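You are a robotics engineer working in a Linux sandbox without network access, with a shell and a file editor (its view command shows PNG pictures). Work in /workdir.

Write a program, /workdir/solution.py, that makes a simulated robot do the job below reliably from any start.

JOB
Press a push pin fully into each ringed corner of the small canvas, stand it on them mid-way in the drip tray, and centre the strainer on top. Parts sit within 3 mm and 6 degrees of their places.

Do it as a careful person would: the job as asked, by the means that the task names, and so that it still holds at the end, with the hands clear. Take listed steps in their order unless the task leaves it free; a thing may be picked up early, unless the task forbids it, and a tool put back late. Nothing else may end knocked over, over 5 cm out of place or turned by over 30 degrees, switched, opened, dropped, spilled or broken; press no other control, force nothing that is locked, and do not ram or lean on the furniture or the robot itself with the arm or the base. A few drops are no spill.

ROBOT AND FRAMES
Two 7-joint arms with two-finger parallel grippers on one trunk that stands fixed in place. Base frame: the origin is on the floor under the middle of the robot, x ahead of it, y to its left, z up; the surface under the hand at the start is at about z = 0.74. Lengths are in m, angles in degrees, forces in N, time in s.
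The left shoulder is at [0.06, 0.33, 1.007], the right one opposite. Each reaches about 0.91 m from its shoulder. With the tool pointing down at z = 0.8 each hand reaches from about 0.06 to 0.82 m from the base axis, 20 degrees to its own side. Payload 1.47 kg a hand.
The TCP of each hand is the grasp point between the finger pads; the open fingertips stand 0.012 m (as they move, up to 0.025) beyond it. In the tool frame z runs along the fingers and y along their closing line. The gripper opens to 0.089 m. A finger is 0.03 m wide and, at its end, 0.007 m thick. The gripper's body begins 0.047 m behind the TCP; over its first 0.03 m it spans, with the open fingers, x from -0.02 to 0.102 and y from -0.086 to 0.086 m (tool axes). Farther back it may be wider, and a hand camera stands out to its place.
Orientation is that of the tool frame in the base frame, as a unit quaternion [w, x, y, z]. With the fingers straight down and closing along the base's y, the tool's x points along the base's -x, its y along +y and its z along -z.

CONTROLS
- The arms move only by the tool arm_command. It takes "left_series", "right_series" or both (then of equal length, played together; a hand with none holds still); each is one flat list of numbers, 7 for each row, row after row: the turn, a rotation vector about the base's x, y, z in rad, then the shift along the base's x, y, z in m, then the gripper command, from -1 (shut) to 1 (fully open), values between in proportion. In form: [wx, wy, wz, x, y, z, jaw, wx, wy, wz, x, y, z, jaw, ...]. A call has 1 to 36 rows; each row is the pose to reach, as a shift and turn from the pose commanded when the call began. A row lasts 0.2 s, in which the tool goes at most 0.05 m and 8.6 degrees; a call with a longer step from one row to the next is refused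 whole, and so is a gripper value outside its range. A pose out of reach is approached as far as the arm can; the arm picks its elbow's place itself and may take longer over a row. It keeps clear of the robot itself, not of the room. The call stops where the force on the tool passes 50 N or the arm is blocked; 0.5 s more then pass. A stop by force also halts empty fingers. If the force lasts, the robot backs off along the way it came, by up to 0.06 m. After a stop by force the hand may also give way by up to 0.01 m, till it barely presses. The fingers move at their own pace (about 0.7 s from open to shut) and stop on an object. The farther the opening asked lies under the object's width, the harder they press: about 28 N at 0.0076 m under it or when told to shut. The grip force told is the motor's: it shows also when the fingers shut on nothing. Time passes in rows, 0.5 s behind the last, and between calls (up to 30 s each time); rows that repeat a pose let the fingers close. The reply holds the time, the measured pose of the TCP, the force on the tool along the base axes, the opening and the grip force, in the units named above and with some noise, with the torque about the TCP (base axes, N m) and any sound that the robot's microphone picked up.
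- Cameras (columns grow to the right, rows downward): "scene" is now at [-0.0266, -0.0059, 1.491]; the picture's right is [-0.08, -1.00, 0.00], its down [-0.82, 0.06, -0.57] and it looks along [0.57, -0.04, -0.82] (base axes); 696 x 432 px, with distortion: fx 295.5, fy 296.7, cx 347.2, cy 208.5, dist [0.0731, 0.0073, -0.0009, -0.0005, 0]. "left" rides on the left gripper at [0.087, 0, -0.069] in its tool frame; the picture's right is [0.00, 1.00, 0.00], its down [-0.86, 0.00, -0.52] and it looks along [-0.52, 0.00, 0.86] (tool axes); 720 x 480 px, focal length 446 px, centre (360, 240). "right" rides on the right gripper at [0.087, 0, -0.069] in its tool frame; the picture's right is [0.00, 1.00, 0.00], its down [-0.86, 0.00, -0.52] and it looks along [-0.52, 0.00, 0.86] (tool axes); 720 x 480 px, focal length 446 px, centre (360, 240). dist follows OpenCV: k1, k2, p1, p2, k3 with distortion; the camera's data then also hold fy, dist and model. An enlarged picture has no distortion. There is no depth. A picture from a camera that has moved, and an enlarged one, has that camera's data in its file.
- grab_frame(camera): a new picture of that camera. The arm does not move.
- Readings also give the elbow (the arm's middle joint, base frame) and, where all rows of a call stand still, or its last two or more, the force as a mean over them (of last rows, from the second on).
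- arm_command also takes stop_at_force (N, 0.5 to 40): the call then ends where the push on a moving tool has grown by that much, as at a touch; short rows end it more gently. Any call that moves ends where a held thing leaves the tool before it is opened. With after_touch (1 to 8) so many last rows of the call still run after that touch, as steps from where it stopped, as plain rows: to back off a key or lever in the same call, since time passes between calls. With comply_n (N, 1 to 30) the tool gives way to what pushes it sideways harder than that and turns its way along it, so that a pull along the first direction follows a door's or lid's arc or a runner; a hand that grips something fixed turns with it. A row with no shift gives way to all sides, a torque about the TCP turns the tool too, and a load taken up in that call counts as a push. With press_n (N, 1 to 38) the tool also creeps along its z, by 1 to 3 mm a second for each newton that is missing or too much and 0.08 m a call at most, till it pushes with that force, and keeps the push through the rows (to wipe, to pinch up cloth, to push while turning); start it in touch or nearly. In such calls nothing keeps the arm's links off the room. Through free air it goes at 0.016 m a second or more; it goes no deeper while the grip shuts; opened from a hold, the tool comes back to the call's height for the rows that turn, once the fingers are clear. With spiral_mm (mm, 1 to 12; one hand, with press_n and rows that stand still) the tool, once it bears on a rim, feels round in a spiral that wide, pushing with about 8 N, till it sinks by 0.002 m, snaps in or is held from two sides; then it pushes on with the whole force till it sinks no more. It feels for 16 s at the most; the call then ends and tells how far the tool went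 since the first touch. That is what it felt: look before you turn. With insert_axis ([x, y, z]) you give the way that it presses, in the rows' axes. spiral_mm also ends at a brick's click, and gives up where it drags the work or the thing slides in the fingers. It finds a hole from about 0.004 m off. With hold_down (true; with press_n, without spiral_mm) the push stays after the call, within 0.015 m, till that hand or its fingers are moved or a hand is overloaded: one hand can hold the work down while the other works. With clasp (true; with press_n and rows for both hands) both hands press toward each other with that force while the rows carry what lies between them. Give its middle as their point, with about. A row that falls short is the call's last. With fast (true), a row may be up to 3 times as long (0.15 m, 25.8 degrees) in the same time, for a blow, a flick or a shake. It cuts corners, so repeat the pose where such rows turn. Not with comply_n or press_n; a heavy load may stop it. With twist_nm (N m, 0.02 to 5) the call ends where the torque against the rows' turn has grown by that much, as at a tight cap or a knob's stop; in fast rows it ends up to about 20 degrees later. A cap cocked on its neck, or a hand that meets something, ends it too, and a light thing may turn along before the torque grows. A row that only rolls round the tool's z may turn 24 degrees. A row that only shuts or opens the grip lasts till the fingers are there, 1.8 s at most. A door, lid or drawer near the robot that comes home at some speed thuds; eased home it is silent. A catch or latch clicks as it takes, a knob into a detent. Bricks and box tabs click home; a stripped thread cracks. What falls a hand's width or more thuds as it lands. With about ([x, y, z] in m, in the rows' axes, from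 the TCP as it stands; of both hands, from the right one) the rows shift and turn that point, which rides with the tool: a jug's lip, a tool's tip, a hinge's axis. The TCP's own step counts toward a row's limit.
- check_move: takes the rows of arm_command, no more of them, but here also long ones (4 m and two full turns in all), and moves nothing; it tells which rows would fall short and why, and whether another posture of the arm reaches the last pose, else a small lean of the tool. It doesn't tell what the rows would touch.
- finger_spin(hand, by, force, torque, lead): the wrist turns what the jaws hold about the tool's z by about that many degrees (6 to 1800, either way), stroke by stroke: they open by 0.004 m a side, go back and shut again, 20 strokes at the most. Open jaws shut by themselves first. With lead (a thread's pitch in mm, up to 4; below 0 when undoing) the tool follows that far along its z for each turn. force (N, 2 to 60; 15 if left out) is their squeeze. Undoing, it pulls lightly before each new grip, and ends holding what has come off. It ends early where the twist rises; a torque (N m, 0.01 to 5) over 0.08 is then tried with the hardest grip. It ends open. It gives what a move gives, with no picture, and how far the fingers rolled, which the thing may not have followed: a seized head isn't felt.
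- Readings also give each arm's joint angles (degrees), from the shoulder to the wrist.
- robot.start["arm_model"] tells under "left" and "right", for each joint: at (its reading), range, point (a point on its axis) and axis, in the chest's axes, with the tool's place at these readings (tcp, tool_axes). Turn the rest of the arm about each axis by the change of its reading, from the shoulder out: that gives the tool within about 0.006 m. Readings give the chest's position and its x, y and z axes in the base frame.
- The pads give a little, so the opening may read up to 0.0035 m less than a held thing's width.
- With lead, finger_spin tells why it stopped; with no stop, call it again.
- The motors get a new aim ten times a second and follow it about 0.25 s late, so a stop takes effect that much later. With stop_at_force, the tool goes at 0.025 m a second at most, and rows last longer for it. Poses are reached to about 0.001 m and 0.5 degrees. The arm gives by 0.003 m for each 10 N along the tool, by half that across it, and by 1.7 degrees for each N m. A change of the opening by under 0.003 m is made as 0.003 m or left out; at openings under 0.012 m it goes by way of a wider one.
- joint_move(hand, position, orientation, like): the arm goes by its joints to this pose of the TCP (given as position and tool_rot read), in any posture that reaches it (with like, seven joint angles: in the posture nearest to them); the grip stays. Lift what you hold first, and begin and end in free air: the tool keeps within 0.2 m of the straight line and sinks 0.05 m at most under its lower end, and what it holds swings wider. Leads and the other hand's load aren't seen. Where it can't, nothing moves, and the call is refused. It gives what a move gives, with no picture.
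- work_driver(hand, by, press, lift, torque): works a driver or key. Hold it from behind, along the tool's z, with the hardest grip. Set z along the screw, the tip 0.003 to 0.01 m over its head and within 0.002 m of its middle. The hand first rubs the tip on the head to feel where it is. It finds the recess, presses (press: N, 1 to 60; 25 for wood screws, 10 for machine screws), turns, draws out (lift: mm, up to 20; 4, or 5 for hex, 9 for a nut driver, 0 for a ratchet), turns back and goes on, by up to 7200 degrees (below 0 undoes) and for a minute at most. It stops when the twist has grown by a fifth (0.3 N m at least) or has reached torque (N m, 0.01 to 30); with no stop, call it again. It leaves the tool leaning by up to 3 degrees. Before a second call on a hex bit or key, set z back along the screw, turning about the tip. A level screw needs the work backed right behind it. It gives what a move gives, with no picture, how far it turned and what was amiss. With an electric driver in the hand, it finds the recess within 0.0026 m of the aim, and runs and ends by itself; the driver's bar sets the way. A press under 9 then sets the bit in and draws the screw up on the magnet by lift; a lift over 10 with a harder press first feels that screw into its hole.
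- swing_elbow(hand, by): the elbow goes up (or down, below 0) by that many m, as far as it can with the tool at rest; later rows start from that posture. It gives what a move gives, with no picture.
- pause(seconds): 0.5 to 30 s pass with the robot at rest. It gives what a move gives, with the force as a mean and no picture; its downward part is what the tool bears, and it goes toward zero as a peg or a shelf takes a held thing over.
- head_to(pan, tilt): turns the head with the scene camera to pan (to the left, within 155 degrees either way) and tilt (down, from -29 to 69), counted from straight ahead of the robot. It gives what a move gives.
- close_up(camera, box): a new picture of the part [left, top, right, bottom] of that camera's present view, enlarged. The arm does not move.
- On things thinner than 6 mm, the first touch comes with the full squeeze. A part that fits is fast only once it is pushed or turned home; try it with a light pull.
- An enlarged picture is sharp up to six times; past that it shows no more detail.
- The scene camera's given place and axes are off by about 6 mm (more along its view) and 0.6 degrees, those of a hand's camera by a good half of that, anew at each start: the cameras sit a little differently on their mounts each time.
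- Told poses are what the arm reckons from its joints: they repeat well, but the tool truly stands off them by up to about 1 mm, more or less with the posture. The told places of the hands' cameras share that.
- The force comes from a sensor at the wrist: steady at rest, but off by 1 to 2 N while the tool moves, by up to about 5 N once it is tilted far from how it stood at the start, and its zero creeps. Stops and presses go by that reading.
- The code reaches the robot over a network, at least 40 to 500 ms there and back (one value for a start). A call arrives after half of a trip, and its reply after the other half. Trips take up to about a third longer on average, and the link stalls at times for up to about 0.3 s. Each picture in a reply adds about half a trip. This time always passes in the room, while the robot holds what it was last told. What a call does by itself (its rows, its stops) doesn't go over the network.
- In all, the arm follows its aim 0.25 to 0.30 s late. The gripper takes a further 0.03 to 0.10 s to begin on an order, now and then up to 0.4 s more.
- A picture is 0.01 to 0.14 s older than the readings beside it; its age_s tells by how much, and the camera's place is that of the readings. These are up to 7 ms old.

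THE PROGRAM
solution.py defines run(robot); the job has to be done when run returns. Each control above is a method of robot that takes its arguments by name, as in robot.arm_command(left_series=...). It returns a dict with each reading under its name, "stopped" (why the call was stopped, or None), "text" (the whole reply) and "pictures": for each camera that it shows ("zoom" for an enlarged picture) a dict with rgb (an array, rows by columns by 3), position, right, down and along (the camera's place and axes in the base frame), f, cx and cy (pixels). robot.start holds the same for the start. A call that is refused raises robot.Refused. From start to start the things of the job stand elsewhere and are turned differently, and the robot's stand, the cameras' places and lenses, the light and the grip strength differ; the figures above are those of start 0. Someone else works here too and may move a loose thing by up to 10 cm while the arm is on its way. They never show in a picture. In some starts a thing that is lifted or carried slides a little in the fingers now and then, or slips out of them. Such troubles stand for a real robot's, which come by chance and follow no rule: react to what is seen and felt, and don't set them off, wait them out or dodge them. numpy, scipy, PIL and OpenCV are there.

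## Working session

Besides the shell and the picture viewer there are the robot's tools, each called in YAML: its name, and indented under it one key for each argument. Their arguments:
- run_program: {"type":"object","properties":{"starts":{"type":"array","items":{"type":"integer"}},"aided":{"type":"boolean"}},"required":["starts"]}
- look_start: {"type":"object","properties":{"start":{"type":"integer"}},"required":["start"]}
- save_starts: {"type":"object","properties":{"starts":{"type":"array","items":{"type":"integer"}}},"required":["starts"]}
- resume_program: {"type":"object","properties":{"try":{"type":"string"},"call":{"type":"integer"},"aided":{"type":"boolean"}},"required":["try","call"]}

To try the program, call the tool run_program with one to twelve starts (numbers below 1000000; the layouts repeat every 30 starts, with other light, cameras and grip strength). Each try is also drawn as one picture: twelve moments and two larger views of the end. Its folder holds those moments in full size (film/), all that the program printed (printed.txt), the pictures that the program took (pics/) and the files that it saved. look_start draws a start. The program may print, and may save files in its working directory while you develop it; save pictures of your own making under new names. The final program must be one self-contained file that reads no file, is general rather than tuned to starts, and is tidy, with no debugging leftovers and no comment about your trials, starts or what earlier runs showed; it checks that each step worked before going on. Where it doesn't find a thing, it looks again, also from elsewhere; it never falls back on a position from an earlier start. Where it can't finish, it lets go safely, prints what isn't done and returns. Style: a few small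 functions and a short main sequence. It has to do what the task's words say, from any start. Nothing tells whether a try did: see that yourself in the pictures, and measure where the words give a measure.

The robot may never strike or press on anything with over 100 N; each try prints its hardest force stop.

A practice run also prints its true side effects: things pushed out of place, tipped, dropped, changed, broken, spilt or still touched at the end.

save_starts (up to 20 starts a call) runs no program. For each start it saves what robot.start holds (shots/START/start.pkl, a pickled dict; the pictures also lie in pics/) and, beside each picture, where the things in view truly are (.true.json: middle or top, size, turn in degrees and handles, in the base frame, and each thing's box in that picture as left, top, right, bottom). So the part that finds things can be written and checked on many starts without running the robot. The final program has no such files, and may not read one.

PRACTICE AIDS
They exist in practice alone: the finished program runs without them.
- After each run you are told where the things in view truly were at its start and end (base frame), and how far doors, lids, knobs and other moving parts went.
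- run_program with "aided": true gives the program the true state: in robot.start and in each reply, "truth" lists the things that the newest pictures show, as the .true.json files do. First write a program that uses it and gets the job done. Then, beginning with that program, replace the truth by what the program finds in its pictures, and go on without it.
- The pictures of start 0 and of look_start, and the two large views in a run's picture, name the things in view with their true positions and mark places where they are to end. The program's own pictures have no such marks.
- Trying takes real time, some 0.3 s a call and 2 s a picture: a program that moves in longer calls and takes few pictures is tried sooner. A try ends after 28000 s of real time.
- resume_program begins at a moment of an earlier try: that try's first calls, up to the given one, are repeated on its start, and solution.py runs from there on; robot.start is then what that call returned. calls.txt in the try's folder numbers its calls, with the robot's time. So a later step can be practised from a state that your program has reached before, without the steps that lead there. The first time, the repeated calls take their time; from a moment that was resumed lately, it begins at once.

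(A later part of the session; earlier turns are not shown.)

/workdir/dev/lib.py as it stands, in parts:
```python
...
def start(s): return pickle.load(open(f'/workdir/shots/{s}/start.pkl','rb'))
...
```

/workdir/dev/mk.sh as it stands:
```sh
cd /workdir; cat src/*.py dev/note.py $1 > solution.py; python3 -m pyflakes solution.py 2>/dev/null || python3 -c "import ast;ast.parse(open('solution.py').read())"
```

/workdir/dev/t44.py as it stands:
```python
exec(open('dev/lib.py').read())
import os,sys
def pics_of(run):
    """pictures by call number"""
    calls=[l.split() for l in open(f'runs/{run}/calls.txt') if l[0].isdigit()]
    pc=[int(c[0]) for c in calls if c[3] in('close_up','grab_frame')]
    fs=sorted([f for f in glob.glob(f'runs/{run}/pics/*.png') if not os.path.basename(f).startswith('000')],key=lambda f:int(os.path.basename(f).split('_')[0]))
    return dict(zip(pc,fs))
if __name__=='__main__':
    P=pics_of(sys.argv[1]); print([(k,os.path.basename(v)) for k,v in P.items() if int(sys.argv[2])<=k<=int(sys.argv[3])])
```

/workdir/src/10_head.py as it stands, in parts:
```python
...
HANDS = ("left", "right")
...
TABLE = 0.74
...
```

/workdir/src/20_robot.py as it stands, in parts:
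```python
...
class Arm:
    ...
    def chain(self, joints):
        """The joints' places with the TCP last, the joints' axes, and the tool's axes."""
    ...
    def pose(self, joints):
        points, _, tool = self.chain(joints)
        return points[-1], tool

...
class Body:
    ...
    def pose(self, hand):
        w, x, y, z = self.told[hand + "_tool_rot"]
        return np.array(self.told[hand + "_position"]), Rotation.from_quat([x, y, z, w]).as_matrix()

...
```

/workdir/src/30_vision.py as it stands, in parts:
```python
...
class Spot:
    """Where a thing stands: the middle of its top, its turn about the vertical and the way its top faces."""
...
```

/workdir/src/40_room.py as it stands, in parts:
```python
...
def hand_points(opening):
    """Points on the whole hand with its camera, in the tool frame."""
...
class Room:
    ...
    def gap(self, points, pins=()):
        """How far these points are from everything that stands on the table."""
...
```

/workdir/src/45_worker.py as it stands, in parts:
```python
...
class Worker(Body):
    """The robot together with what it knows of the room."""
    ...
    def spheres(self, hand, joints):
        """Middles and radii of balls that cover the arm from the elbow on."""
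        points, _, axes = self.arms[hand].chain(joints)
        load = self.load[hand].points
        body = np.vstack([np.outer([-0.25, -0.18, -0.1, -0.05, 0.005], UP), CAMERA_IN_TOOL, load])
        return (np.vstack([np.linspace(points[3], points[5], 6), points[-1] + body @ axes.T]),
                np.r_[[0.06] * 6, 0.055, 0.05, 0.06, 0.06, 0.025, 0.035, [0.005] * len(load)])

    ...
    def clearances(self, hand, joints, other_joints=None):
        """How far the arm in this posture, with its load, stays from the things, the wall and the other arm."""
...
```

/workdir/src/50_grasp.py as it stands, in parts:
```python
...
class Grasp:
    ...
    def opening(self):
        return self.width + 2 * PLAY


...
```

View /workdir/dev/m.png

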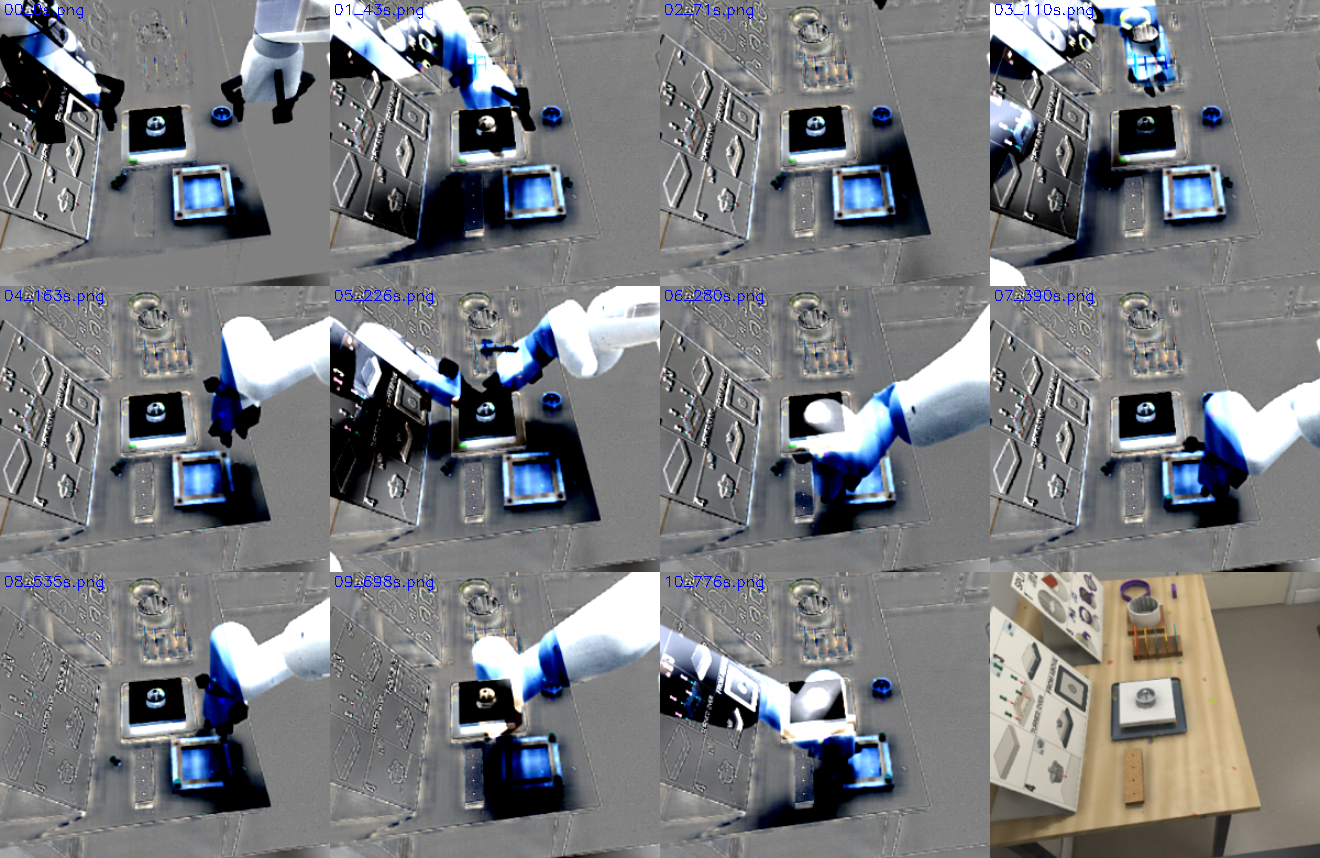

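```bash
cd /workdir; sed -n 286,345p runs/055_start73/calls.txt | awk '{printf "%s:%s:%s ",$1,$2,$4}'; cat > dev/f20.py <<'E'

def run(robot):
    q = robot.grab_frame(camera='scene'); tr = q['truth']
    print([(t['centre'], t['yaw'], t['size']) for t in (tr['things'] if isinstance(tr, dict) else tr) if 'canvas leaflet' in t['name']], [(robot.start[h+'_joint angles'], robot.start[h+'_position']) for h in HANDS])
E
sh dev/mk.sh dev/f20.py
```

```text
286:440.7:arm_command 287:441.7:arm_command 288:442.6:arm_command 289:443.8:arm_command 290:445.8:joint_move 291:448.5:joint_move 292:448.8:close_up 293:449.1:grab_frame 294:452.1:joint_move 295:452.4:close_up 296:455.8:joint_move 297:457.2:arm_command 298:460.5:joint_move 299:461.6:arm_command 300:461.9:close_up 301:463.2:arm_command 302:464.2:arm_command 303:465.2:arm_command 304:466.2:arm_command 305:467.8:arm_command 306:470.1:arm_command 307:471.3:arm_command 308:472.5:arm_command 309:475.7:joint_move 310:476.9:arm_command 311:479.2:arm_command 312:480.2:arm_command 313:481.6:arm_command 314:483.1:arm_command 315:485.7:joint_move 316:485.9:close_up 317:488.6:joint_move 318:488.8:close_up 319:492.2:joint_move 320:493.6:arm_command 321:496.8:joint_move 322:497.8:arm_command 323:498.0:close_up 324:499.2:arm_command 325:500.1:arm_command 326:501.1:arm_command 327:502.1:arm_command 328:503.9:arm_command 329:505.3:arm_command 330:506.5:arm_command 331:507.8:arm_command 332:510.6:joint_move 333:513.4:joint_move 334:514.6:arm_command 335:517.8:joint_move 336:518.0:close_up 337:518.4:close_up 338:522.6:arm_command 339:524.2:arm_command 340:525.5:arm_command 341:526.9:arm_command 342:528.3:arm_command 343:530.5:joint_move 344:533.7:joint_move 345:534.9:arm_command 
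```

resume_program:
  try: "055_start73"
  call: 307
  aided: true

```text
start 73: the program ran to its end; ended at 472 s after 1 calls; force stops 0; side effects: push pin is still touched; picture: runs/056_start73/film.png
truly, at the start (base frame, m): small white canvas middle [0.398, -0.054, 0.748], turned -2.0 degrees; pouring strainer middle [0.654, -0.144, 0.757], turned -173.0 degrees; large push pin middle [0.413, -0.151, 0.747], turned 106.0 degrees; large push pin middle [0.477, 0.153, 0.747], turned -146.0 degrees; large push pin middle [0.45, 0.167, 0.747], turned 126.0 degrees; large push pin middle [0.525, 0.119, 0.751], turned -178.0 degrees; cork block middle [0.385, 0.097, 0.75], turned 0.0 degrees; canvas leaflet middle [0.523, 0.318, 0.873], turned -2.0 degrees; drip tray middle [0.605, 0.052, 0.747], turned 0.0 degrees
truly, at the end (base frame, m): small white canvas middle [0.402, -0.05, 0.748], turned -3.0 degrees; pouring strainer middle [0.654, -0.144, 0.757], turned -173.0 degrees; large push pin middle [0.343, 0.014, 0.762], turned -25.0 degrees; large push pin middle [0.475, 0.156, 0.76], turned -112.0 degrees; large push pin middle [0.438, 0.168, 0.747], turned 133.0 degrees; large push pin middle [0.338, -0.109, 0.762], turned -18.0 degrees; cork block middle [0.385, 0.097, 0.75], turned 0.0 degrees; canvas leaflet middle [0.524, 0.321, 0.873], turned -2.0 degrees; drip tray middle [0.606, 0.052, 0.747], turned 0.0 degrees; long divider middle [0.855, 0.071, 0.775], turned 0.0 degrees; short divider middle [0.855, 0.039, 0.775], turned 0.0 degrees; medium divider middle [0.855, 0.007, 0.775], turned 0.0 degrees; slotted block middle [0.855, 0.007, 0.751], turned 0.0 degrees; short divider middle [0.855, -0.025, 0.775],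 turned 0.0 degrees; medium divider middle [0.855, -0.057, 0.775], turned 0.0 degrees
[([0.524, 0.321, 0.873], -2.0, [0.42, 0.193, 0.265])] [([0.0, -34.0, 0.0, 125.6, -0.1, 88.4, 0.1], [0.3606, 0.3301, 1.1004]), ([48.2, 45.8, 1.7, 81.9, -1.9, 52.6, -109.2], [0.4761, 0.156, 0.7784])]
```

resume_program:
  try: "055_start73"
  call: 297
  aided: true

```text
start 73: the program ran to its end; ended at 458 s after 1 calls; force stops 0; side effects: none; picture: runs/057_start73/film.png
truly, at the start (base frame, m): small white canvas middle [0.398, -0.054, 0.748], turned -2.0 degrees; pouring strainer middle [0.654, -0.144, 0.757], turned -173.0 degrees; large push pin middle [0.413, -0.151, 0.747], turned 106.0 degrees; large push pin middle [0.477, 0.153, 0.747], turned -146.0 degrees; large push pin middle [0.45, 0.167, 0.747], turned 126.0 degrees; large push pin middle [0.525, 0.119, 0.751], turned -178.0 degrees; cork block middle [0.385, 0.097, 0.75], turned 0.0 degrees; canvas leaflet middle [0.523, 0.318, 0.873], turned -2.0 degrees; drip tray middle [0.605, 0.052, 0.747], turned 0.0 degrees
truly, at the end (base frame, m): small white canvas middle [0.402, -0.05, 0.748], turned -3.0 degrees; pouring strainer middle [0.654, -0.144, 0.757], turned -173.0 degrees; large push pin middle [0.343, 0.014, 0.762], turned -25.0 degrees; large push pin middle [0.477, 0.153, 0.747], turned -146.0 degrees; large push pin middle [0.45, 0.167, 0.747], turned 126.0 degrees; large push pin middle [0.338, -0.109, 0.762], turned -18.0 degrees; canvas leaflet middle [0.524, 0.321, 0.873], turned -2.0 degrees; cork block middle [0.385, 0.097, 0.75], turned 0.0 degrees
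[([0.524, 0.321, 0.873], -2.0, [0.42, 0.193, 0.265])] [([0.0, -34.0, 0.0, 125.6, -0.1, 88.4, 0.1], [0.3605, 0.33, 1.1005]), ([0.1, -34.2, -0.1, 125.8, 0.0, 88.1, 0.1], [0.3606, -0.3298, 1.1])]
```

resume_program:
  try: "055_start73"
  call: 293
  aided: true

```text
start 73: the program ran to its end; ended at 450 s after 1 calls; force stops 0; side effects: none; picture: runs/058_start73/film.png
truly, at the start (base frame, m): small white canvas middle [0.398, -0.054, 0.748], turned -2.0 degrees; pouring strainer middle [0.654, -0.144, 0.757], turned -173.0 degrees; large push pin middle [0.413, -0.151, 0.747], turned 106.0 degrees; large push pin middle [0.477, 0.153, 0.747], turned -146.0 degrees; large push pin middle [0.45, 0.167, 0.747], turned 126.0 degrees; large push pin middle [0.525, 0.119, 0.751], turned -178.0 degrees; cork block middle [0.385, 0.097, 0.75], turned 0.0 degrees; canvas leaflet middle [0.523, 0.318, 0.873], turned -2.0 degrees; drip tray middle [0.605, 0.052, 0.747], turned 0.0 degrees
truly, at the end (base frame, m): small white canvas middle [0.402, -0.05, 0.748], turned -3.0 degrees; pouring strainer middle [0.654, -0.144, 0.757], turned -173.0 degrees; large push pin middle [0.343, 0.014, 0.762], turned -25.0 degrees; large push pin middle [0.477, 0.153, 0.747], turned -146.0 degrees; large push pin middle [0.45, 0.167, 0.747], turned 126.0 degrees; large push pin middle [0.338, -0.109, 0.762], turned -18.0 degrees; cork block middle [0.385, 0.097, 0.75], turned 0.0 degrees; canvas leaflet middle [0.524, 0.321, 0.873], turned -2.0 degrees; drip tray middle [0.606, 0.052, 0.747], turned 0.0 degrees; long divider middle [0.855, 0.071, 0.775], turned 0.0 degrees; short divider middle [0.855, 0.039, 0.775], turned 0.0 degrees
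[([0.524, 0.321, 0.873], -2.0, [0.42, 0.193, 0.265])] [([24.3, -10.3, 2.4, 153.9, -60.6, 19.3, 89.4], [0.4346, 0.153, 0.8644]), ([0.1, -34.2, -0.1, 125.8, 0.0, 88.1, 0.1], [0.3604, -0.3299, 1.1001])]
```

```bash
cd /workdir; cat > dev/t47.py <<'E'
exec(open('dev/lib.py').read())
class R: pass
r=R(); r.start=start(13); w=Worker(r)
w.room.leaflet=Spot(np.array([.514,.2231,TABLE]),-1.8)
w.told['right_joint angles']=w.parked['right']; w.opening['left']=.03
a=np.array([0.0, -34.0, 0.0, 125.6, -0.1, 88.4, 0.1]); b=np.array([24.3, -10.3, 2.4, 153.9, -60.6, 19.3, 89.4])
for j in np.linspace(a,b,14):
    p,A=w.arms['left'].pose(j); H=p+hand_points(.03)@A.T; g=w.room.gap(H)
    m,rad=w.spheres('left',j)
    print(p.round(3),(1e3*w.clearances('left',j)).round(),hand_points(.03)[g.argmin()],(1e3*(w.room.gap(m)-rad)).round()[:9])
print(w.arms['left'].chain(b)[0])
E
python3 dev/t47.py; python3 dev/t44.py 055_start73 240 300
```

```text
[0.36  0.331 1.1  ] [ 88.  84. 540. 221.  45.] [ 0.008  -0.0285  0.019 ] [303. 234. 237. 251. 265. 278. 286. 221. 131.]
[0.379 0.338 1.083] [ 71.  79. 532. 203.  41.] [ 0.008  -0.0285  0.019 ] [295. 225. 231. 240. 249. 258. 268. 203. 113.]
[0.397 0.343 1.066] [ 57.  77. 523. 184.  39.] [ 0.008  -0.0285  0.019 ] [286. 221. 225. 229. 233. 237. 248. 184. 102.]
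[0.415 0.344 1.05 ] [ 47.  80. 510. 166.  36.] [ 0.0115 -0.022   0.025 ] [277. 219. 218. 217. 216. 215. 228. 166.  96.]
[0.432 0.341 1.034] [ 40.  86. 490. 165.  35.] [ 0.0115 -0.022   0.025 ] [268. 217. 211. 206. 200. 194. 215. 165.  92.]
[0.447 0.334 1.019] [ 37.  96. 471. 166.  33.] [ 0.0115 -0.022   0.025 ] [258. 215. 204. 193. 184. 186. 217. 166.  91.]
[0.461 0.322 1.003] [ 37. 109. 451. 167.  33.] [-0.0115 -0.022   0.025 ] [249. 213. 197. 181. 181. 182. 219. 167.  92.]
[0.472 0.306 0.986] [ 39. 126. 432. 169.  33.] [-0.0115 -0.022   0.025 ] [239. 210. 189. 178. 178. 177. 221. 169.  94.]
[0.479 0.286 0.969] [ 45. 145. 414. 172.  34.] [-0.0115 -0.022   0.025 ] [232. 207. 182. 176. 174. 173. 222. 172.  98.]
[0.482 0.263 0.95 ] [ 52. 167. 397. 168.  35.] [-0.0115 -0.022   0.025 ] [233. 204. 176. 174. 171. 168. 223. 175. 103.]
[0.479 0.237 0.93 ] [ 62. 190. 382. 163.  37.] [-0.0115 -0.022   0.025 ] [234. 200. 175. 171. 167. 163. 223. 177. 109.]
[0.471 0.209 0.909] [ 72. 215. 370. 158.  40.] [-0.0135 -0.022   0.0245] [235. 197. 175. 169. 164. 158. 221. 179. 115.]
[0.456 0.181 0.887] [ 83. 239. 363. 153.  43.] [-0.008  -0.0285  0.019 ] [235. 193. 174. 167. 160. 153. 219. 180. 120.]
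[0.434 0.153 0.864] [ 77. 263. 359. 147.  47.] [-0.008  -0.0285  0.019 ] [236. 190. 173. 164. 156. 147. 215. 180. 124.]
[[0.06   0.3301 1.007 ]
 [0.06   0.3301 1.007 ]
 [0.0123 0.3516 1.2953]
 [0.0584 0.3284 1.3046]
 [0.2965 0.2108 1.075 ]
 [0.2965 0.2108 1.075 ]
 [0.3572 0.1423 0.9924]
 [0.4345 0.1529 0.8645]]
[(292, '332_zoom.png'), (293, '333_left.png'), (295, '335_zoom.png'), (300, '341_zoom.png')]
```

resume_program:
  try: "055_start73"
  call: 290
  aided: true

```text
start 73: the program ran to its end; ended at 446 s after 1 calls; force stops 0; side effects: none; picture: runs/059_start73/film.png
truly, at the start (base frame, m): small white canvas middle [0.398, -0.054, 0.748], turned -2.0 degrees; pouring strainer middle [0.654, -0.144, 0.757], turned -173.0 degrees; large push pin middle [0.413, -0.151, 0.747], turned 106.0 degrees; large push pin middle [0.477, 0.153, 0.747], turned -146.0 degrees; large push pin middle [0.45, 0.167, 0.747], turned 126.0 degrees; large push pin middle [0.525, 0.119, 0.751], turned -178.0 degrees; cork block middle [0.385, 0.097, 0.75], turned 0.0 degrees; canvas leaflet middle [0.523, 0.318, 0.873], turned -2.0 degrees; drip tray middle [0.605, 0.052, 0.747], turned 0.0 degrees
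truly, at the end (base frame, m): small white canvas middle [0.402, -0.05, 0.748], turned -3.0 degrees; pouring strainer middle [0.654, -0.144, 0.757], turned -173.0 degrees; large push pin middle [0.343, 0.014, 0.762], turned -25.0 degrees; large push pin middle [0.477, 0.153, 0.747], turned -146.0 degrees; large push pin middle [0.45, 0.167, 0.747], turned 126.0 degrees; large push pin middle [0.338, -0.109, 0.762], turned -18.0 degrees; canvas leaflet middle [0.523, 0.318, 0.873], turned -2.0 degrees; cork block middle [0.385, 0.097, 0.75], turned 0.0 degrees
[([0.523, 0.318, 0.873], -2.0, [0.42, 0.193, 0.265])] [([0.2, -34.0, -0.2, 125.7, -0.1, 88.4, 0.2], [0.3602, 0.3301, 1.1]), ([0.1, -34.2, -0.1, 125.7, 0.0, 88.1, 0.1], [0.3605, -0.3298, 1.1008])]
```

resume_program:
  try: "051_start56"
  call: 260
  aided: true

```text
start 56: the program ran to its end; ended at 415 s after 1 calls; force stops 0; side effects: push pin is still touched; picture: runs/060_start56/film.png
truly, at the start (base frame, m): small white canvas middle [0.365, -0.019, 0.748], turned 87.0 degrees; pouring strainer middle [0.671, -0.086, 0.757], turned -30.0 degrees; large push pin middle [0.519, -0.089, 0.747], turned 61.0 degrees; large push pin middle [0.555, 0.084, 0.751], turned 105.0 degrees; large push pin middle [0.371, 0.088, 0.747], turned -92.0 degrees; large push pin middle [0.476, 0.161, 0.747], turned 90.0 degrees; cork block middle [0.385, 0.147, 0.75], turned 0.0 degrees; canvas leaflet middle [0.573, 0.387, 0.873], turned -3.0 degrees; drip tray middle [0.605, 0.102, 0.747], turned 0.0 degrees
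truly, at the end (base frame, m): small white canvas middle [0.369, -0.018, 0.748], turned 86.0 degrees; pouring strainer middle [0.671, -0.086, 0.757], turned -30.0 degrees; large push pin middle [0.311, 0.048, 0.763], turned -109.0 degrees; large push pin middle [0.303, -0.075, 0.764], turned -9.0 degrees; large push pin middle [0.426, -0.084, 0.763], turned -157.0 degrees; large push pin middle [0.475, 0.161, 0.814], turned 92.0 degrees; cork block middle [0.385, 0.147, 0.75], turned 0.0 degrees; drip tray middle [0.605, 0.102, 0.747], turned 0.0 degrees; canvas leaflet middle [0.573, 0.387, 0.873], turned -3.0 degrees; long divider middle [0.855, 0.121, 0.775], turned 0.0 degrees; short divider middle [0.855, 0.089, 0.775], turned 0.0 degrees; medium divider middle [0.855, 0.057, 0.775], turned 0.0 degrees; slotted block middle [0.855, 0.057, 0.751], turned 0.0 degrees; short divider middle [0.855, 0.025, 0.775], turned 0.0 degrees; medium divider middle [0.855, -0.007, 0.775], turned 0.0 degrees
[([0.573, 0.387, 0.873], -3.0, [0.42, 0.193, 0.265])] [([24.7, 7.3, -2.5, 133.2, -0.6, 38.2, 25.0], [0.476, 0.162, 0.8314]), ([0.2, -34.0, -0.2, 125.6, 0.0, 88.4, 0.0], [0.3601, -0.3302, 1.1004])]
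```

resume_program:
  try: "051_start56"
  call: 261
  aided: true

```text
start 56: the program ran to its end; ended at 416 s after 1 calls; force stops 0; side effects: push pin is still touched; picture: runs/061_start56/film.png
truly, at the start (base frame, m): small white canvas middle [0.365, -0.019, 0.748], turned 87.0 degrees; pouring strainer middle [0.671, -0.086, 0.757], turned -30.0 degrees; large push pin middle [0.519, -0.089, 0.747], turned 61.0 degrees; large push pin middle [0.555, 0.084, 0.751], turned 105.0 degrees; large push pin middle [0.371, 0.088, 0.747], turned -92.0 degrees; large push pin middle [0.476, 0.161, 0.747], turned 90.0 degrees; cork block middle [0.385, 0.147, 0.75], turned 0.0 degrees; canvas leaflet middle [0.573, 0.387, 0.873], turned -3.0 degrees; drip tray middle [0.605, 0.102, 0.747], turned 0.0 degrees
truly, at the end (base frame, m): small white canvas middle [0.369, -0.018, 0.748], turned 86.0 degrees; pouring strainer middle [0.671, -0.086, 0.757], turned -30.0 degrees; large push pin middle [0.311, 0.048, 0.763], turned -109.0 degrees; large push pin middle [0.303, -0.075, 0.764], turned -9.0 degrees; large push pin middle [0.426, -0.084, 0.763], turned -157.0 degrees; large push pin middle [0.565, 0.145, 0.813], turned 71.0 degrees; drip tray middle [0.605, 0.102, 0.747], turned 0.0 degrees; cork block middle [0.385, 0.147, 0.75], turned 0.0 degrees; canvas leaflet middle [0.573, 0.387, 0.873], turned -3.0 degrees; long divider middle [0.855, 0.121, 0.775], turned 0.0 degrees; short divider middle [0.855, 0.089, 0.775], turned 0.0 degrees; medium divider middle [0.855, 0.057, 0.775], turned 0.0 degrees; slotted block middle [0.855, 0.057, 0.751], turned 0.0 degrees; short divider middle [0.855, 0.025, 0.775], turned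 0.0 degrees; medium divider middle [0.855, -0.007, 0.775], turned 0.0 degrees; split cup body middle [1.009, 0.087, 0.777], turned 0.0 degrees
[([0.573, 0.387, 0.873], -3.0, [0.42, 0.193, 0.265])] [([20.1, 22.8, 0.0, 110.7, 0.0, 46.6, 0.1], [0.5666, 0.1448, 0.8303]), ([0.2, -34.0, -0.2, 125.6, 0.0, 88.4, 0.0], [0.3601, -0.3304, 1.1004])]
```

```bash
cd /workdir && ls && ls src dev && wc -l src/*.py && cat dev/mk.sh && cat dev/note.py
```

```text
dev
pics
runs
shots
solution.py
src
start0
dev:
37_old.py
base.py
dbg.py
e1.py
e2.py
e3.py
e4.py
e5.py
f1.py
f10.py
f11.py
f12.py
f13.py
f14.py
f15.py
f16.py
f17.py
f18.py
f19.py
f2.py
f20.py
f3.py
f4.py
f5.py
f6.py
f7.py
f8.py
f9.py
lib.py
logs.sh
m.png
meas1.py
mk.sh
mont.py
note.py
ov.py
ov0.png
ov1.png
ov2.png
ov2.py
ov3.png
ov3.py
ov4.png
res.py
resume_from
t1.py
t10.py
t11.py
t12.py
t13.py
t14.py
t15.py
t2.py
t20.py
t21.py
t22.py
t23.py
t24.py
t3.py
t30.py
t31.py
t32.py
t33.py
t34.py
t35.py
t4.py
t40.py
t41.py
t42.py
t43.py
t44.py
t45.py
t46.py
t47.py
t5.py
t6.py
t7.py
t8.py
t9.py
target

src:
10_head.py
20_robot.py
30_vision.py
35_pinvision.py
37_held.py
40_room.py
45_worker.py
50_grasp.py
60_pins.py
70_canvas.py
75_centre.py
80_strainer.py
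90_main.py
   124 src/10_head.py
   232 src/20_robot.py
   242 src/30_vision.py
   167 src/35_pinvision.py
    85 src/37_held.py
   126 src/40_room.py
   265 src/45_worker.py
    87 src/50_grasp.py
   308 src/60_pins.py
   279 src/70_canvas.py
   106 src/75_centre.py
    88 src/80_strainer.py
    38 src/90_main.py
  2147 total
cd /workdir; cat src/*.py dev/note.py $1 > solution.py; python3 -m pyflakes solution.py 2>/dev/null || python3 -c "import ast;ast.parse(open('solution.py').read())"


import pickle as _pk
np.set_printoptions(precision=4, suppress=True, linewidth=200, legacy='1.25')
import time as _time
_T0 = _time.time(); _T = [0]; MAXT = 14
_TR = []; _N = [0]; _LOG = open('log.txt', 'w'); _W = []
def things(b, name, near=None, r=.04):
    tr = b.told.get('truth')
    if tr is None: return []
    return [(t['centre'], t['tilt'], t['yaw']) for t in (tr['things'] if isinstance(tr, dict) else tr) if name in t['name'] and (near is None or np.linalg.norm(t['centre'] - near) < r)]
def note(*a, seen=None, pins=(), worker=None, quiet=False):
    out = []
    for x in a:
        if isinstance(x, Pin): out.append(f"Pin({(x.root*1e3).round(1)},{x.axis.round(2)})")
        elif isinstance(x, Spot): out.append(f"Spot({(x.place[:2]*1e3).round(1)},{x.yaw:.1f}" + (f",z{x.place[2]*1e3:.1f},t{angle(x.normal, UP):.1f})" if x.normal[2] < 1 else ")"))
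        else: out.append(str(x))
    if pins and worker and things(worker, 'pin', pins[0].middle):
        t = min(things(worker, 'pin', pins[0].middle), key=lambda t: np.linalg.norm(t[0] - pins[0].middle))
        out.append(f"err {(1e3*(pins[0].at(-.0055)-t[0])).round(1)} dtilt {angle(pins[0].axis,-UP)-t[1]:.1f}")
    if seen:
        _N[0] += 1; ims = []
        for s in seen:
            v = s.view; im = np.ascontiguousarray(np.clip(v.rgb*1.3, 0, 255).astype(np.uint8))
            for q in s.outline: cv2.circle(im, tuple(int(x) for x in q), 2, (255, 0, 0), -1)
            for p in pins:
                for r in p.rims(): cv2.polylines(im, [cv2.convexHull(v.pixel(r).astype(np.int32))], True, (255, 255, 0), 1)
            ims.append(im)
        cv2.imwrite(f'note{_N[0]:02d}.jpg', np.hstack(ims)[..., ::-1]); out.append(f'#{_N[0]}')
    print(f"[{_W[0].ncalls} {_W[0].told['time_s']:.0f}s r{_time.time()-_T0:.0f}]", *out, file=_LOG, flush=True)
_call = Body.call
def _counted(self, control, **k):
    if not _W: _W.append(self); self.ncalls = 0
    try: r = _call(self, control, **k)
    except self.robot.Refused as e:
        note('REFUSED', control, str(e)[:150], k.get('hand'), self.joints(k.get('hand','left')).round(), np.round(k.get('like',0))); self.ncalls += 1; raise
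    self.ncalls += 1
    for l in r['text'].split('\n'):
        if l.startswith('heard') and 'snap' not in l: note(l)
    if r.get('stopped') and 'as much as was asked' not in r['stopped']: note('STOP', r['stopped'][:150])
    return r
Body.call = _counted
_ti = Trouble.__init__
def _tinit(self, *a):
    _ti(self, *a)
    if _W: note('TROUBLE', *a)
    _T[0] += 1
    if _T[0] > MAXT: raise SystemExit('too many troubles')
Trouble.__init__ = _tinit

def checkpoint(w, name):
    note('checkpoint', name)
    r = {k: ((v.place, v.yaw, v.normal) if isinstance(v, Spot) else v) for k, v in vars(w.room).items()}
    _pk.dump((r, w.correction, w.opening, None), open(name + '.pkl', 'wb')); return True
def restore(robot, path):
    w = Worker(robot)
    r, w.correction, w.opening, _ = _pk.load(open(path, 'rb'))
    w.room = Room(**{k: (Spot(*v) if isinstance(v, tuple) else v) for k, v in r.items()})
    s = _pk.load(open('/workdir/shots/0/start.pkl', 'rb'))
    print([k for k in robot.start['pictures']])
    _W.append(w); w.ncalls = 0
    return w
def peek(w, *hands):
    for h in hands: w.look(h)
    note('peek', hands, {h: (round(1e3*w.width(h),1), w.force(h).tolist()) for h in HANDS}, things(w, 'white canvas'))
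```

```bash
cd /workdir && cat src/10_head.py src/20_robot.py
```

```text
"""Press four push pins into a canvas, stand it in the drip tray and put the strainer on top."""
from contextlib import contextmanager, suppress
from dataclasses import dataclass, field, replace
from functools import cached_property, partial
from itertools import product

import cv2
import numpy as np
from scipy import ndimage
from scipy.optimize import least_squares
from scipy.spatial.transform import Rotation

HANDS = ("left", "right")
SIDE = {"left": 1.0, "right": -1.0}
SHOULDER = {hand: np.array([0.06, 0.33 * SIDE[hand], 1.007]) for hand in HANDS}
CAMERA_IN_TOOL = np.array([0.087, 0.0, -0.069])
CAMERA_TILT = 31.2
FULL_OPENING = 0.089
FINGER_HALF, FINGER_THICK, TIP = 0.0155, 0.007, 0.025
PLAY, APPROACH, HOVER, PRESS_STEP = 0.004, 0.06, 0.03, 0.0015
STICK_FORCE, HOME_FORCE = 20.0, 30.0
MAX_LEAN = 33
MAX_STRETCH = 0.643
# The table may stand against a wall on the left, with little room for the arm.
WALL_Y, MAX_ELBOW_Y, ARM_BULK = 0.5, 0.352, 0.125
UP = np.array([0.0, 0.0, 1.0])

TABLE = 0.74
CANVAS_HALF, CANVAS_THICK, FABRIC, OPENING_HALF, RING_OFFSET = 0.075, 0.017, 0.002, 0.0485, 0.062
TRAY_HALF, TRAY_HEIGHT, TRAY_FLOOR, TRAY_WALL = 0.105, 0.014, 0.004, 0.006
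CORK_HALF, CORK_HEIGHT = (0.075, 0.022), 0.020
STRAINER_RADIUS, STRAINER_BOWL, STRAINER_RIM, STRAINER_HEIGHT, KNOB = 0.029, 0.0245, 0.0203, 0.034, 0.012
LEAFLET_HALF, LEAFLET_DEPTH, LEAFLET_HEIGHT = 0.21, 0.19, 0.265
PIN_LENGTH, PIN_RADIUS, NEEDLE = 0.020, 0.0075, 0.009
FRONT = TABLE + TRAY_FLOOR + PIN_LENGTH + CANVAS_THICK
# Collar, waist and head of a pin: from, to (along the needle, from its root) and radius.
PIN_PARTS = ((-0.003, 0.0, 0.0075), (-0.017, -0.003, 0.0052), (-0.020, -0.017, 0.007))
WORK_MIDDLE, WORK_HALF = np.array([0.57, 0.0, TABLE]), 0.36
# Rounds of looking over the table: how the cameras are turned, and where each looks.
SURVEYS = ((0, {"right": [(0.42, -0.06), (0.68, -0.16)], "left": [(0.68, 0.08), (0.45, 0.16)]}),
           (40, {"right": [(0.55, -0.25), (0.75, -0.05)], "left": [(0.55, 0.05)]}))
CORNERS = np.array([[1, 1, 0], [-1, 1, 0], [-1, -1, 0], [1, -1, 0]])


class Trouble(Exception):
    """A step did not work out."""


# ---------------------------------------------------------------- geometry

def unit(v):
    return np.asarray(v, float) / np.linalg.norm(v, axis=-1, keepdims=True)


def turn(axis, degrees):
    return Rotation.from_rotvec(unit(axis) * np.radians(degrees)).as_matrix()


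def level(degrees):
    """The horizontal unit vector with this heading."""
    radians = np.radians(degrees)
    return np.stack([np.cos(radians), np.sin(radians), 0 * radians], -1)


def heading(v):
    return np.degrees(np.arctan2(v[1], v[0]))


def angle(a, b):
    return np.degrees(np.arccos(np.clip(unit(a) @ unit(b), -1, 1)))


def wrap(degrees, period=360):
    return (degrees + period / 2) % period - period / 2


def at_height(p, z):
    return np.array([p[0], p[1], z])


def swing(a, b):
    """The shortest rotation that takes direction a to direction b."""
    axis = np.cross(a, b)
    return turn(axis, angle(a, b)) if np.linalg.norm(axis) > 1e-9 else np.eye(3)


def frame(z, x):
    """Axes with this z and with x as near to the given one as can be."""
    z = unit(z)
    y = unit(np.cross(z, x))
    return np.column_stack([np.cross(y, z), y, z])


def square_to(z):
    """Any axes with this z."""
    return frame(z, level(0) if abs(z[2]) > 0.95 else UP)


def grid(*ranges, step):
    """Points that fill a box, at most `step` apart."""
    ticks = [np.linspace(a, b, int(np.ceil(abs(b - a) / step - 1e-6)) + 1) for a, b in ranges]
    return np.stack(np.meshgrid(*ticks), -1).reshape(-1, len(ranges))


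def pointing(camera_heading, lean=0.0):
    """Tool axes: fingers down, leaning by `lean` toward the side where the camera stands out."""
    out = level(camera_heading)
    return frame(np.sin(np.radians(lean)) * out - np.cos(np.radians(lean)) * UP, out + 1e-3 * lean * UP)


def other(hand):
    return HANDS[1 - HANDS.index(hand)]


def bearing(hand, p):
    return heading(p - SHOULDER[hand])


def stretch(hand, p, axes):
    """How far the wrist is from the shoulder at this pose; the arm is straight at 0.649 m."""
    back = SHOULDER[hand] - (p - 0.247 * axes[:, 2])
    along = back @ axes[:, 2]
    return np.hypot(along, np.linalg.norm(back - along * axes[:, 2]) - 0.076)


# ---------------------------------------------------------------- the robot

class View:
    """A picture with its camera's place and axes (right, down, along)."""

    def __init__(self, picture, correction=np.zeros(6)):
        self.picture = picture
        self.rgb = picture["rgb"].astype(np.float32)
        axes = Rotation.from_matrix(np.column_stack([picture[k] for k in ("right", "down", "along")]))
        self.place = picture["position"] + axes.apply(correction[:3])
        self.axes = (axes * Rotation.from_rotvec(correction[3:])).as_matrix()
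        self.focal = picture["f"]
        self.centre = np.array([picture["cx"], picture["cy"]]) - 0.5

    def pixel(self, points):
        local = (points - self.place) @ self.axes
        return self.centre + self.focal * local[..., :2] / np.maximum(local[..., 2:], 1e-3)

    def ray(self, pixels):
        flat = (np.asarray(pixels, float) - self.centre) / self.focal
        return flat @ self.axes[:, :2].T + self.axes[:, 2]

    def on_level(self, pixels, z):
        ray = self.ray(pixels)
        return self.place + ray * (z - self.place[2]) / ray[..., 2:]

    def past_fingers(self):
        """The picture with NaN where the open fingers may hide the scene."""
        if self.focal > 600:
            return self.rgb
        rows, columns = np.indices(self.rgb.shape[:2])
        across = np.abs(columns - self.centre[0]) / self.focal
        hidden = ((rows - self.centre[1]) / self.focal > 0.12) & (across > 0.3)
        dark = cv2.dilate((self.rgb.max(2) < 62).astype(np.uint8), np.ones((7, 7))) > 0
        return np.where((hidden & dark)[..., None], np.float32(np.nan), self.rgb)

    def sample(self, image, points):
        """The image's values where these points are seen; NaN outside of the picture."""
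        u, v = np.moveaxis(self.pixel(points).astype(np.float32), -1, 0)
        return cv2.remap(image, u, v, cv2.INTER_LINEAR, borderValue=(np.nan,) * 3)


class Arm:
    """Kinematics of one arm, from the model that the robot gives."""

    def __init__(self, hand, start):
        model = start["arm_model"][hand]
        self.hand = hand
        self.zero = np.array(model["at"])
        self.limits = np.array(model["range"]).T + [[6], [-6]]
        self.points = np.array(model["point"] + [model["tcp"]]) + start["chest position"]
        self.joint_axes = unit(model["axis"])
        self.tool = Rotation.from_matrix(np.array(model["tool_axes"]).T).as_matrix()

    def chain(self, joints):
        """The joints' places with the TCP last, the joints' axes, and the tool's axes."""
        turns = Rotation.from_rotvec(self.joint_axes * np.radians(joints - self.zero)[:, None]).as_matrix()
        points, axes, total = [self.points[0]], [], np.eye(3)
        for k in range(7):
            axes.append(total @ self.joint_axes[k])
            total = total @ turns[k]
            points.append(points[-1] + total @ (self.points[k + 1] - self.points[k]))
        return np.array(points), np.array(axes), total @ self.tool

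    def pose(self, joints):
        points, _, tool = self.chain(joints)
        return points[-1], tool

    def solve(self, p, tool):
        """Joint angles for this pose with the elbow as upright as the wall allows, or None."""
        toward = bearing(self.hand, p - 0.247 * tool[:, 2])
        twist = wrap(heading(swing(tool[:, 2], -UP) @ tool[:, 0]) - toward)
        joints, tuck = np.array([-SIDE[self.hand] * toward, 10, 0, 100, 0, 70, SIDE[self.hand] * twist]), 0.0
        for step in range(50):
            points, axes, now = self.chain(joints)
            error = np.r_[p - points[-1], 0.3 * Rotation.from_matrix(tool @ now.T).as_rotvec()]
            if step > 5 and np.abs(error).max() < 3e-4:
                if points[3, 1] < MAX_ELBOW_Y + 0.003:
                    return joints
                tuck = 1.0
            wanted = np.radians(np.clip(joints, *self.limits) - joints)
            firmness = np.where(np.abs(joints - self.limits).min(0) < 0.01, 3.0, 0.004)
            wanted[2], firmness[2] = -np.radians(joints[2]), 0.008 * (1 - tuck)
            effects = np.vstack([np.cross(axes, points[-1] - points[:7]).T, 0.3 * axes.T, np.diag(firmness),
                                 tuck * np.cross(axes, points[3] - points[:7])[:, 1] * (np.arange(7) < 3)])
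            change = np.linalg.lstsq(effects, np.r_[error, firmness * wanted, tuck * (MAX_ELBOW_Y - points[3, 1])],
                                     rcond=None)[0]
            joints = np.clip(joints + np.degrees(change) / max(1, np.abs(change).max() / 0.4), *self.limits)
        return None

    def easy_posture(self, p, tool):
        """The same, but only if that leaves elbow and wrist some bend for small moves from there."""
        joints = self.solve(p, tool) if stretch(self.hand, p, tool) < MAX_STRETCH else None
        return joints if joints is not None and abs(joints[2]) < 45 and joints[3] < 168 and joints[5] > 15 else None


class Body:
    """Absolute motions, grips and pictures on top of the robot's controls."""

    def __init__(self, robot):
        self.robot = robot
        self.told = dict(robot.start)
        self.arms = {hand: Arm(hand, robot.start) for hand in HANDS}
        self.opening = {hand: FULL_OPENING for hand in HANDS}
        self.correction = {hand: np.zeros(6) for hand in HANDS}

    def call(self, control, **arguments):
        reply = getattr(self.robot, control)(**arguments)
        self.told.update(reply)
        return reply

    def pose(self, hand):
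        w, x, y, z = self.told[hand + "_tool_rot"]
        return np.array(self.told[hand + "_position"]), Rotation.from_quat([x, y, z, w]).as_matrix()

    def width(self, hand):
        return self.told[hand + "_gripper_width"]

    def joints(self, hand):
        return np.array(self.told[hand + "_joint angles"])

    def force(self, hand):
        return np.array(self.told[hand + "_contact_force"])

    def play(self, paths, **options):
        """Follows {hand: [(place, axes, opening), ...]}; returns why it stopped, if it did."""
        length = max(map(len, paths.values()))
        for first in range(0, length, 36):
            series = {}
            for hand, path in paths.items():
                p0, axes0 = self.pose(hand)
                rows = []
                for p, axes, opening in (path + path[-1:] * length)[first:min(first + 36, length)]:
                    rows += [*Rotation.from_matrix(axes @ axes0.T).as_rotvec(), *(p - p0),
                             2 * opening / FULL_OPENING - 1]
                    self.opening[hand] = opening
                series[hand + "_series"] = [float(value) for value in rows]
            stopped = self.call("arm_command", **series, **options)["stopped"]
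            if stopped:
                return stopped
        return None

    def line(self, hand, p, axes=None, speed=0.15):
        """The straight path to this pose."""
        p0, axes0 = self.pose(hand)
        spin = Rotation.from_matrix((axes0 if axes is None else axes) @ axes0.T).as_rotvec()
        steps = int(max(np.linalg.norm(p - p0) / (0.2 * speed), np.degrees(np.linalg.norm(spin)) / 7)) + 1
        return [(p0 + s * (p - p0), Rotation.from_rotvec(s * spin).as_matrix() @ axes0, self.opening[hand])
                for s in np.arange(1, steps + 1) / steps]

    def go(self, hand, p, axes=None, speed=0.15):
        """A short straight move, checked for arrival."""
        axes = self.pose(hand)[1] if axes is None else axes
        for _ in range(3):
            stopped = self.play({hand: self.line(hand, p, axes, speed)})
            if self.is_at(hand, p, axes):
                return
            if stopped:
                break
        raise Trouble(f"the {hand} hand did not get to its place ({stopped or 'out of reach'})")

    def settle(self, hand, p, axes):
        """Takes out what is left of the error after a move."""
        for _ in range(3):
            if np.linalg.norm(self.pose(hand)[0] - p) > 0.0006:
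                self.play({hand: [(p, axes, self.opening[hand])]})

    def by_joints(self, hand, joints):
        """A move through free air to this posture, in legs that turn no joint very far."""
        arm, legs = self.arms[hand], int(np.abs(joints - self.joints(hand)).max() / 130) + 1
        for posture in np.linspace(self.joints(hand), joints, legs + 1)[1:]:
            p, axes = arm.pose(posture)
            x, y, z, w = Rotation.from_matrix(axes).as_quat()
            try:
                stopped = self.call("joint_move", hand=hand, position=p.tolist(), orientation=[w, x, y, z],
                                    like=posture.tolist())["stopped"]
            except self.robot.Refused:
                steps = np.linspace(self.joints(hand), posture, int(np.abs(posture - self.joints(hand)).sum() / 2.5) + 3)
                stopped = self.play({hand: [(*arm.pose(step), self.opening[hand]) for step in steps[1:]]})
            if stopped:
                raise Trouble(f"the {hand} arm was held up on its way ({stopped})")

    def is_at(self, hand, p, axes):
        now, now_axes = self.pose(hand)
        return (np.linalg.norm(now - p) < 0.002
                and Rotation.from_matrix(axes @ now_axes.T).magnitude() < np.radians(1.2))

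    def shift(self, hand, by, speed=0.1):
        self.go(hand, self.pose(hand)[0] + by, speed=speed)

    def feel(self, hand, p, force=4.0, speed=0.025):
        """Moves straight toward a place until the push has grown by this force; tells how far short it is."""
        stopped = self.play({hand: self.line(hand, p, speed=speed)}, stop_at_force=force)
        return np.linalg.norm(self.pose(hand)[0] - p) if stopped else 0.0

    def ease(self, hand, rest):
        """Rises till the hand hardly presses any more; `rest` is the force that it read in free air."""
        for _ in range(4):
            if (self.force(hand) - rest)[2] > 0.8:
                p, axes = self.pose(hand)
                self.play({hand: [(p + 0.0005 * UP, axes, self.opening[hand])] * 2})

    def grip(self, hand, opening):
        self.play({hand: [(*self.pose(hand), opening)] * 2})
        return self.width(hand)

    def look(self, hand, at=None, zoom=6.0):
        """A picture from this hand's camera; with `at`, enlarged around that point."""
        if at is None:
            picture = self.call("grab_frame", camera=hand)["pictures"][hand]
        else:
            p, axes = self.pose(hand)
            tilt = np.radians(CAMERA_TILT)
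            along = axes @ [-np.sin(tilt), 0, np.cos(tilt)]
            wide = View(dict(rgb=np.zeros(0), position=p + axes @ CAMERA_IN_TOOL, along=along,
                             right=axes[:, 1], down=np.cross(along, axes[:, 1]),
                             **{k: self.robot.start["pictures"][hand][k] for k in ("f", "cx", "cy")}),
                        self.correction[hand])
            size = np.array(self.robot.start["pictures"][hand]["rgb"].shape[1::-1])
            half = size / 2 / zoom
            middle = np.clip(wide.pixel(at), half, size - half)
            box = [int(round(value)) for value in (*(middle - half), *(middle + half))]
            picture = self.call("close_up", camera=hand, box=box)["pictures"]["zoom"]
        return View(picture, self.correction[hand])


def camera_pose(target, distance, camera_heading, lean=CAMERA_TILT):
    """The tool's pose at which its camera looks at the target from this distance."""
    axes = pointing(camera_heading, lean)
    along = pointing(camera_heading, lean - CAMERA_TILT)[:, 2]
    return target - distance * along - axes @ CAMERA_IN_TOOL, axes
```

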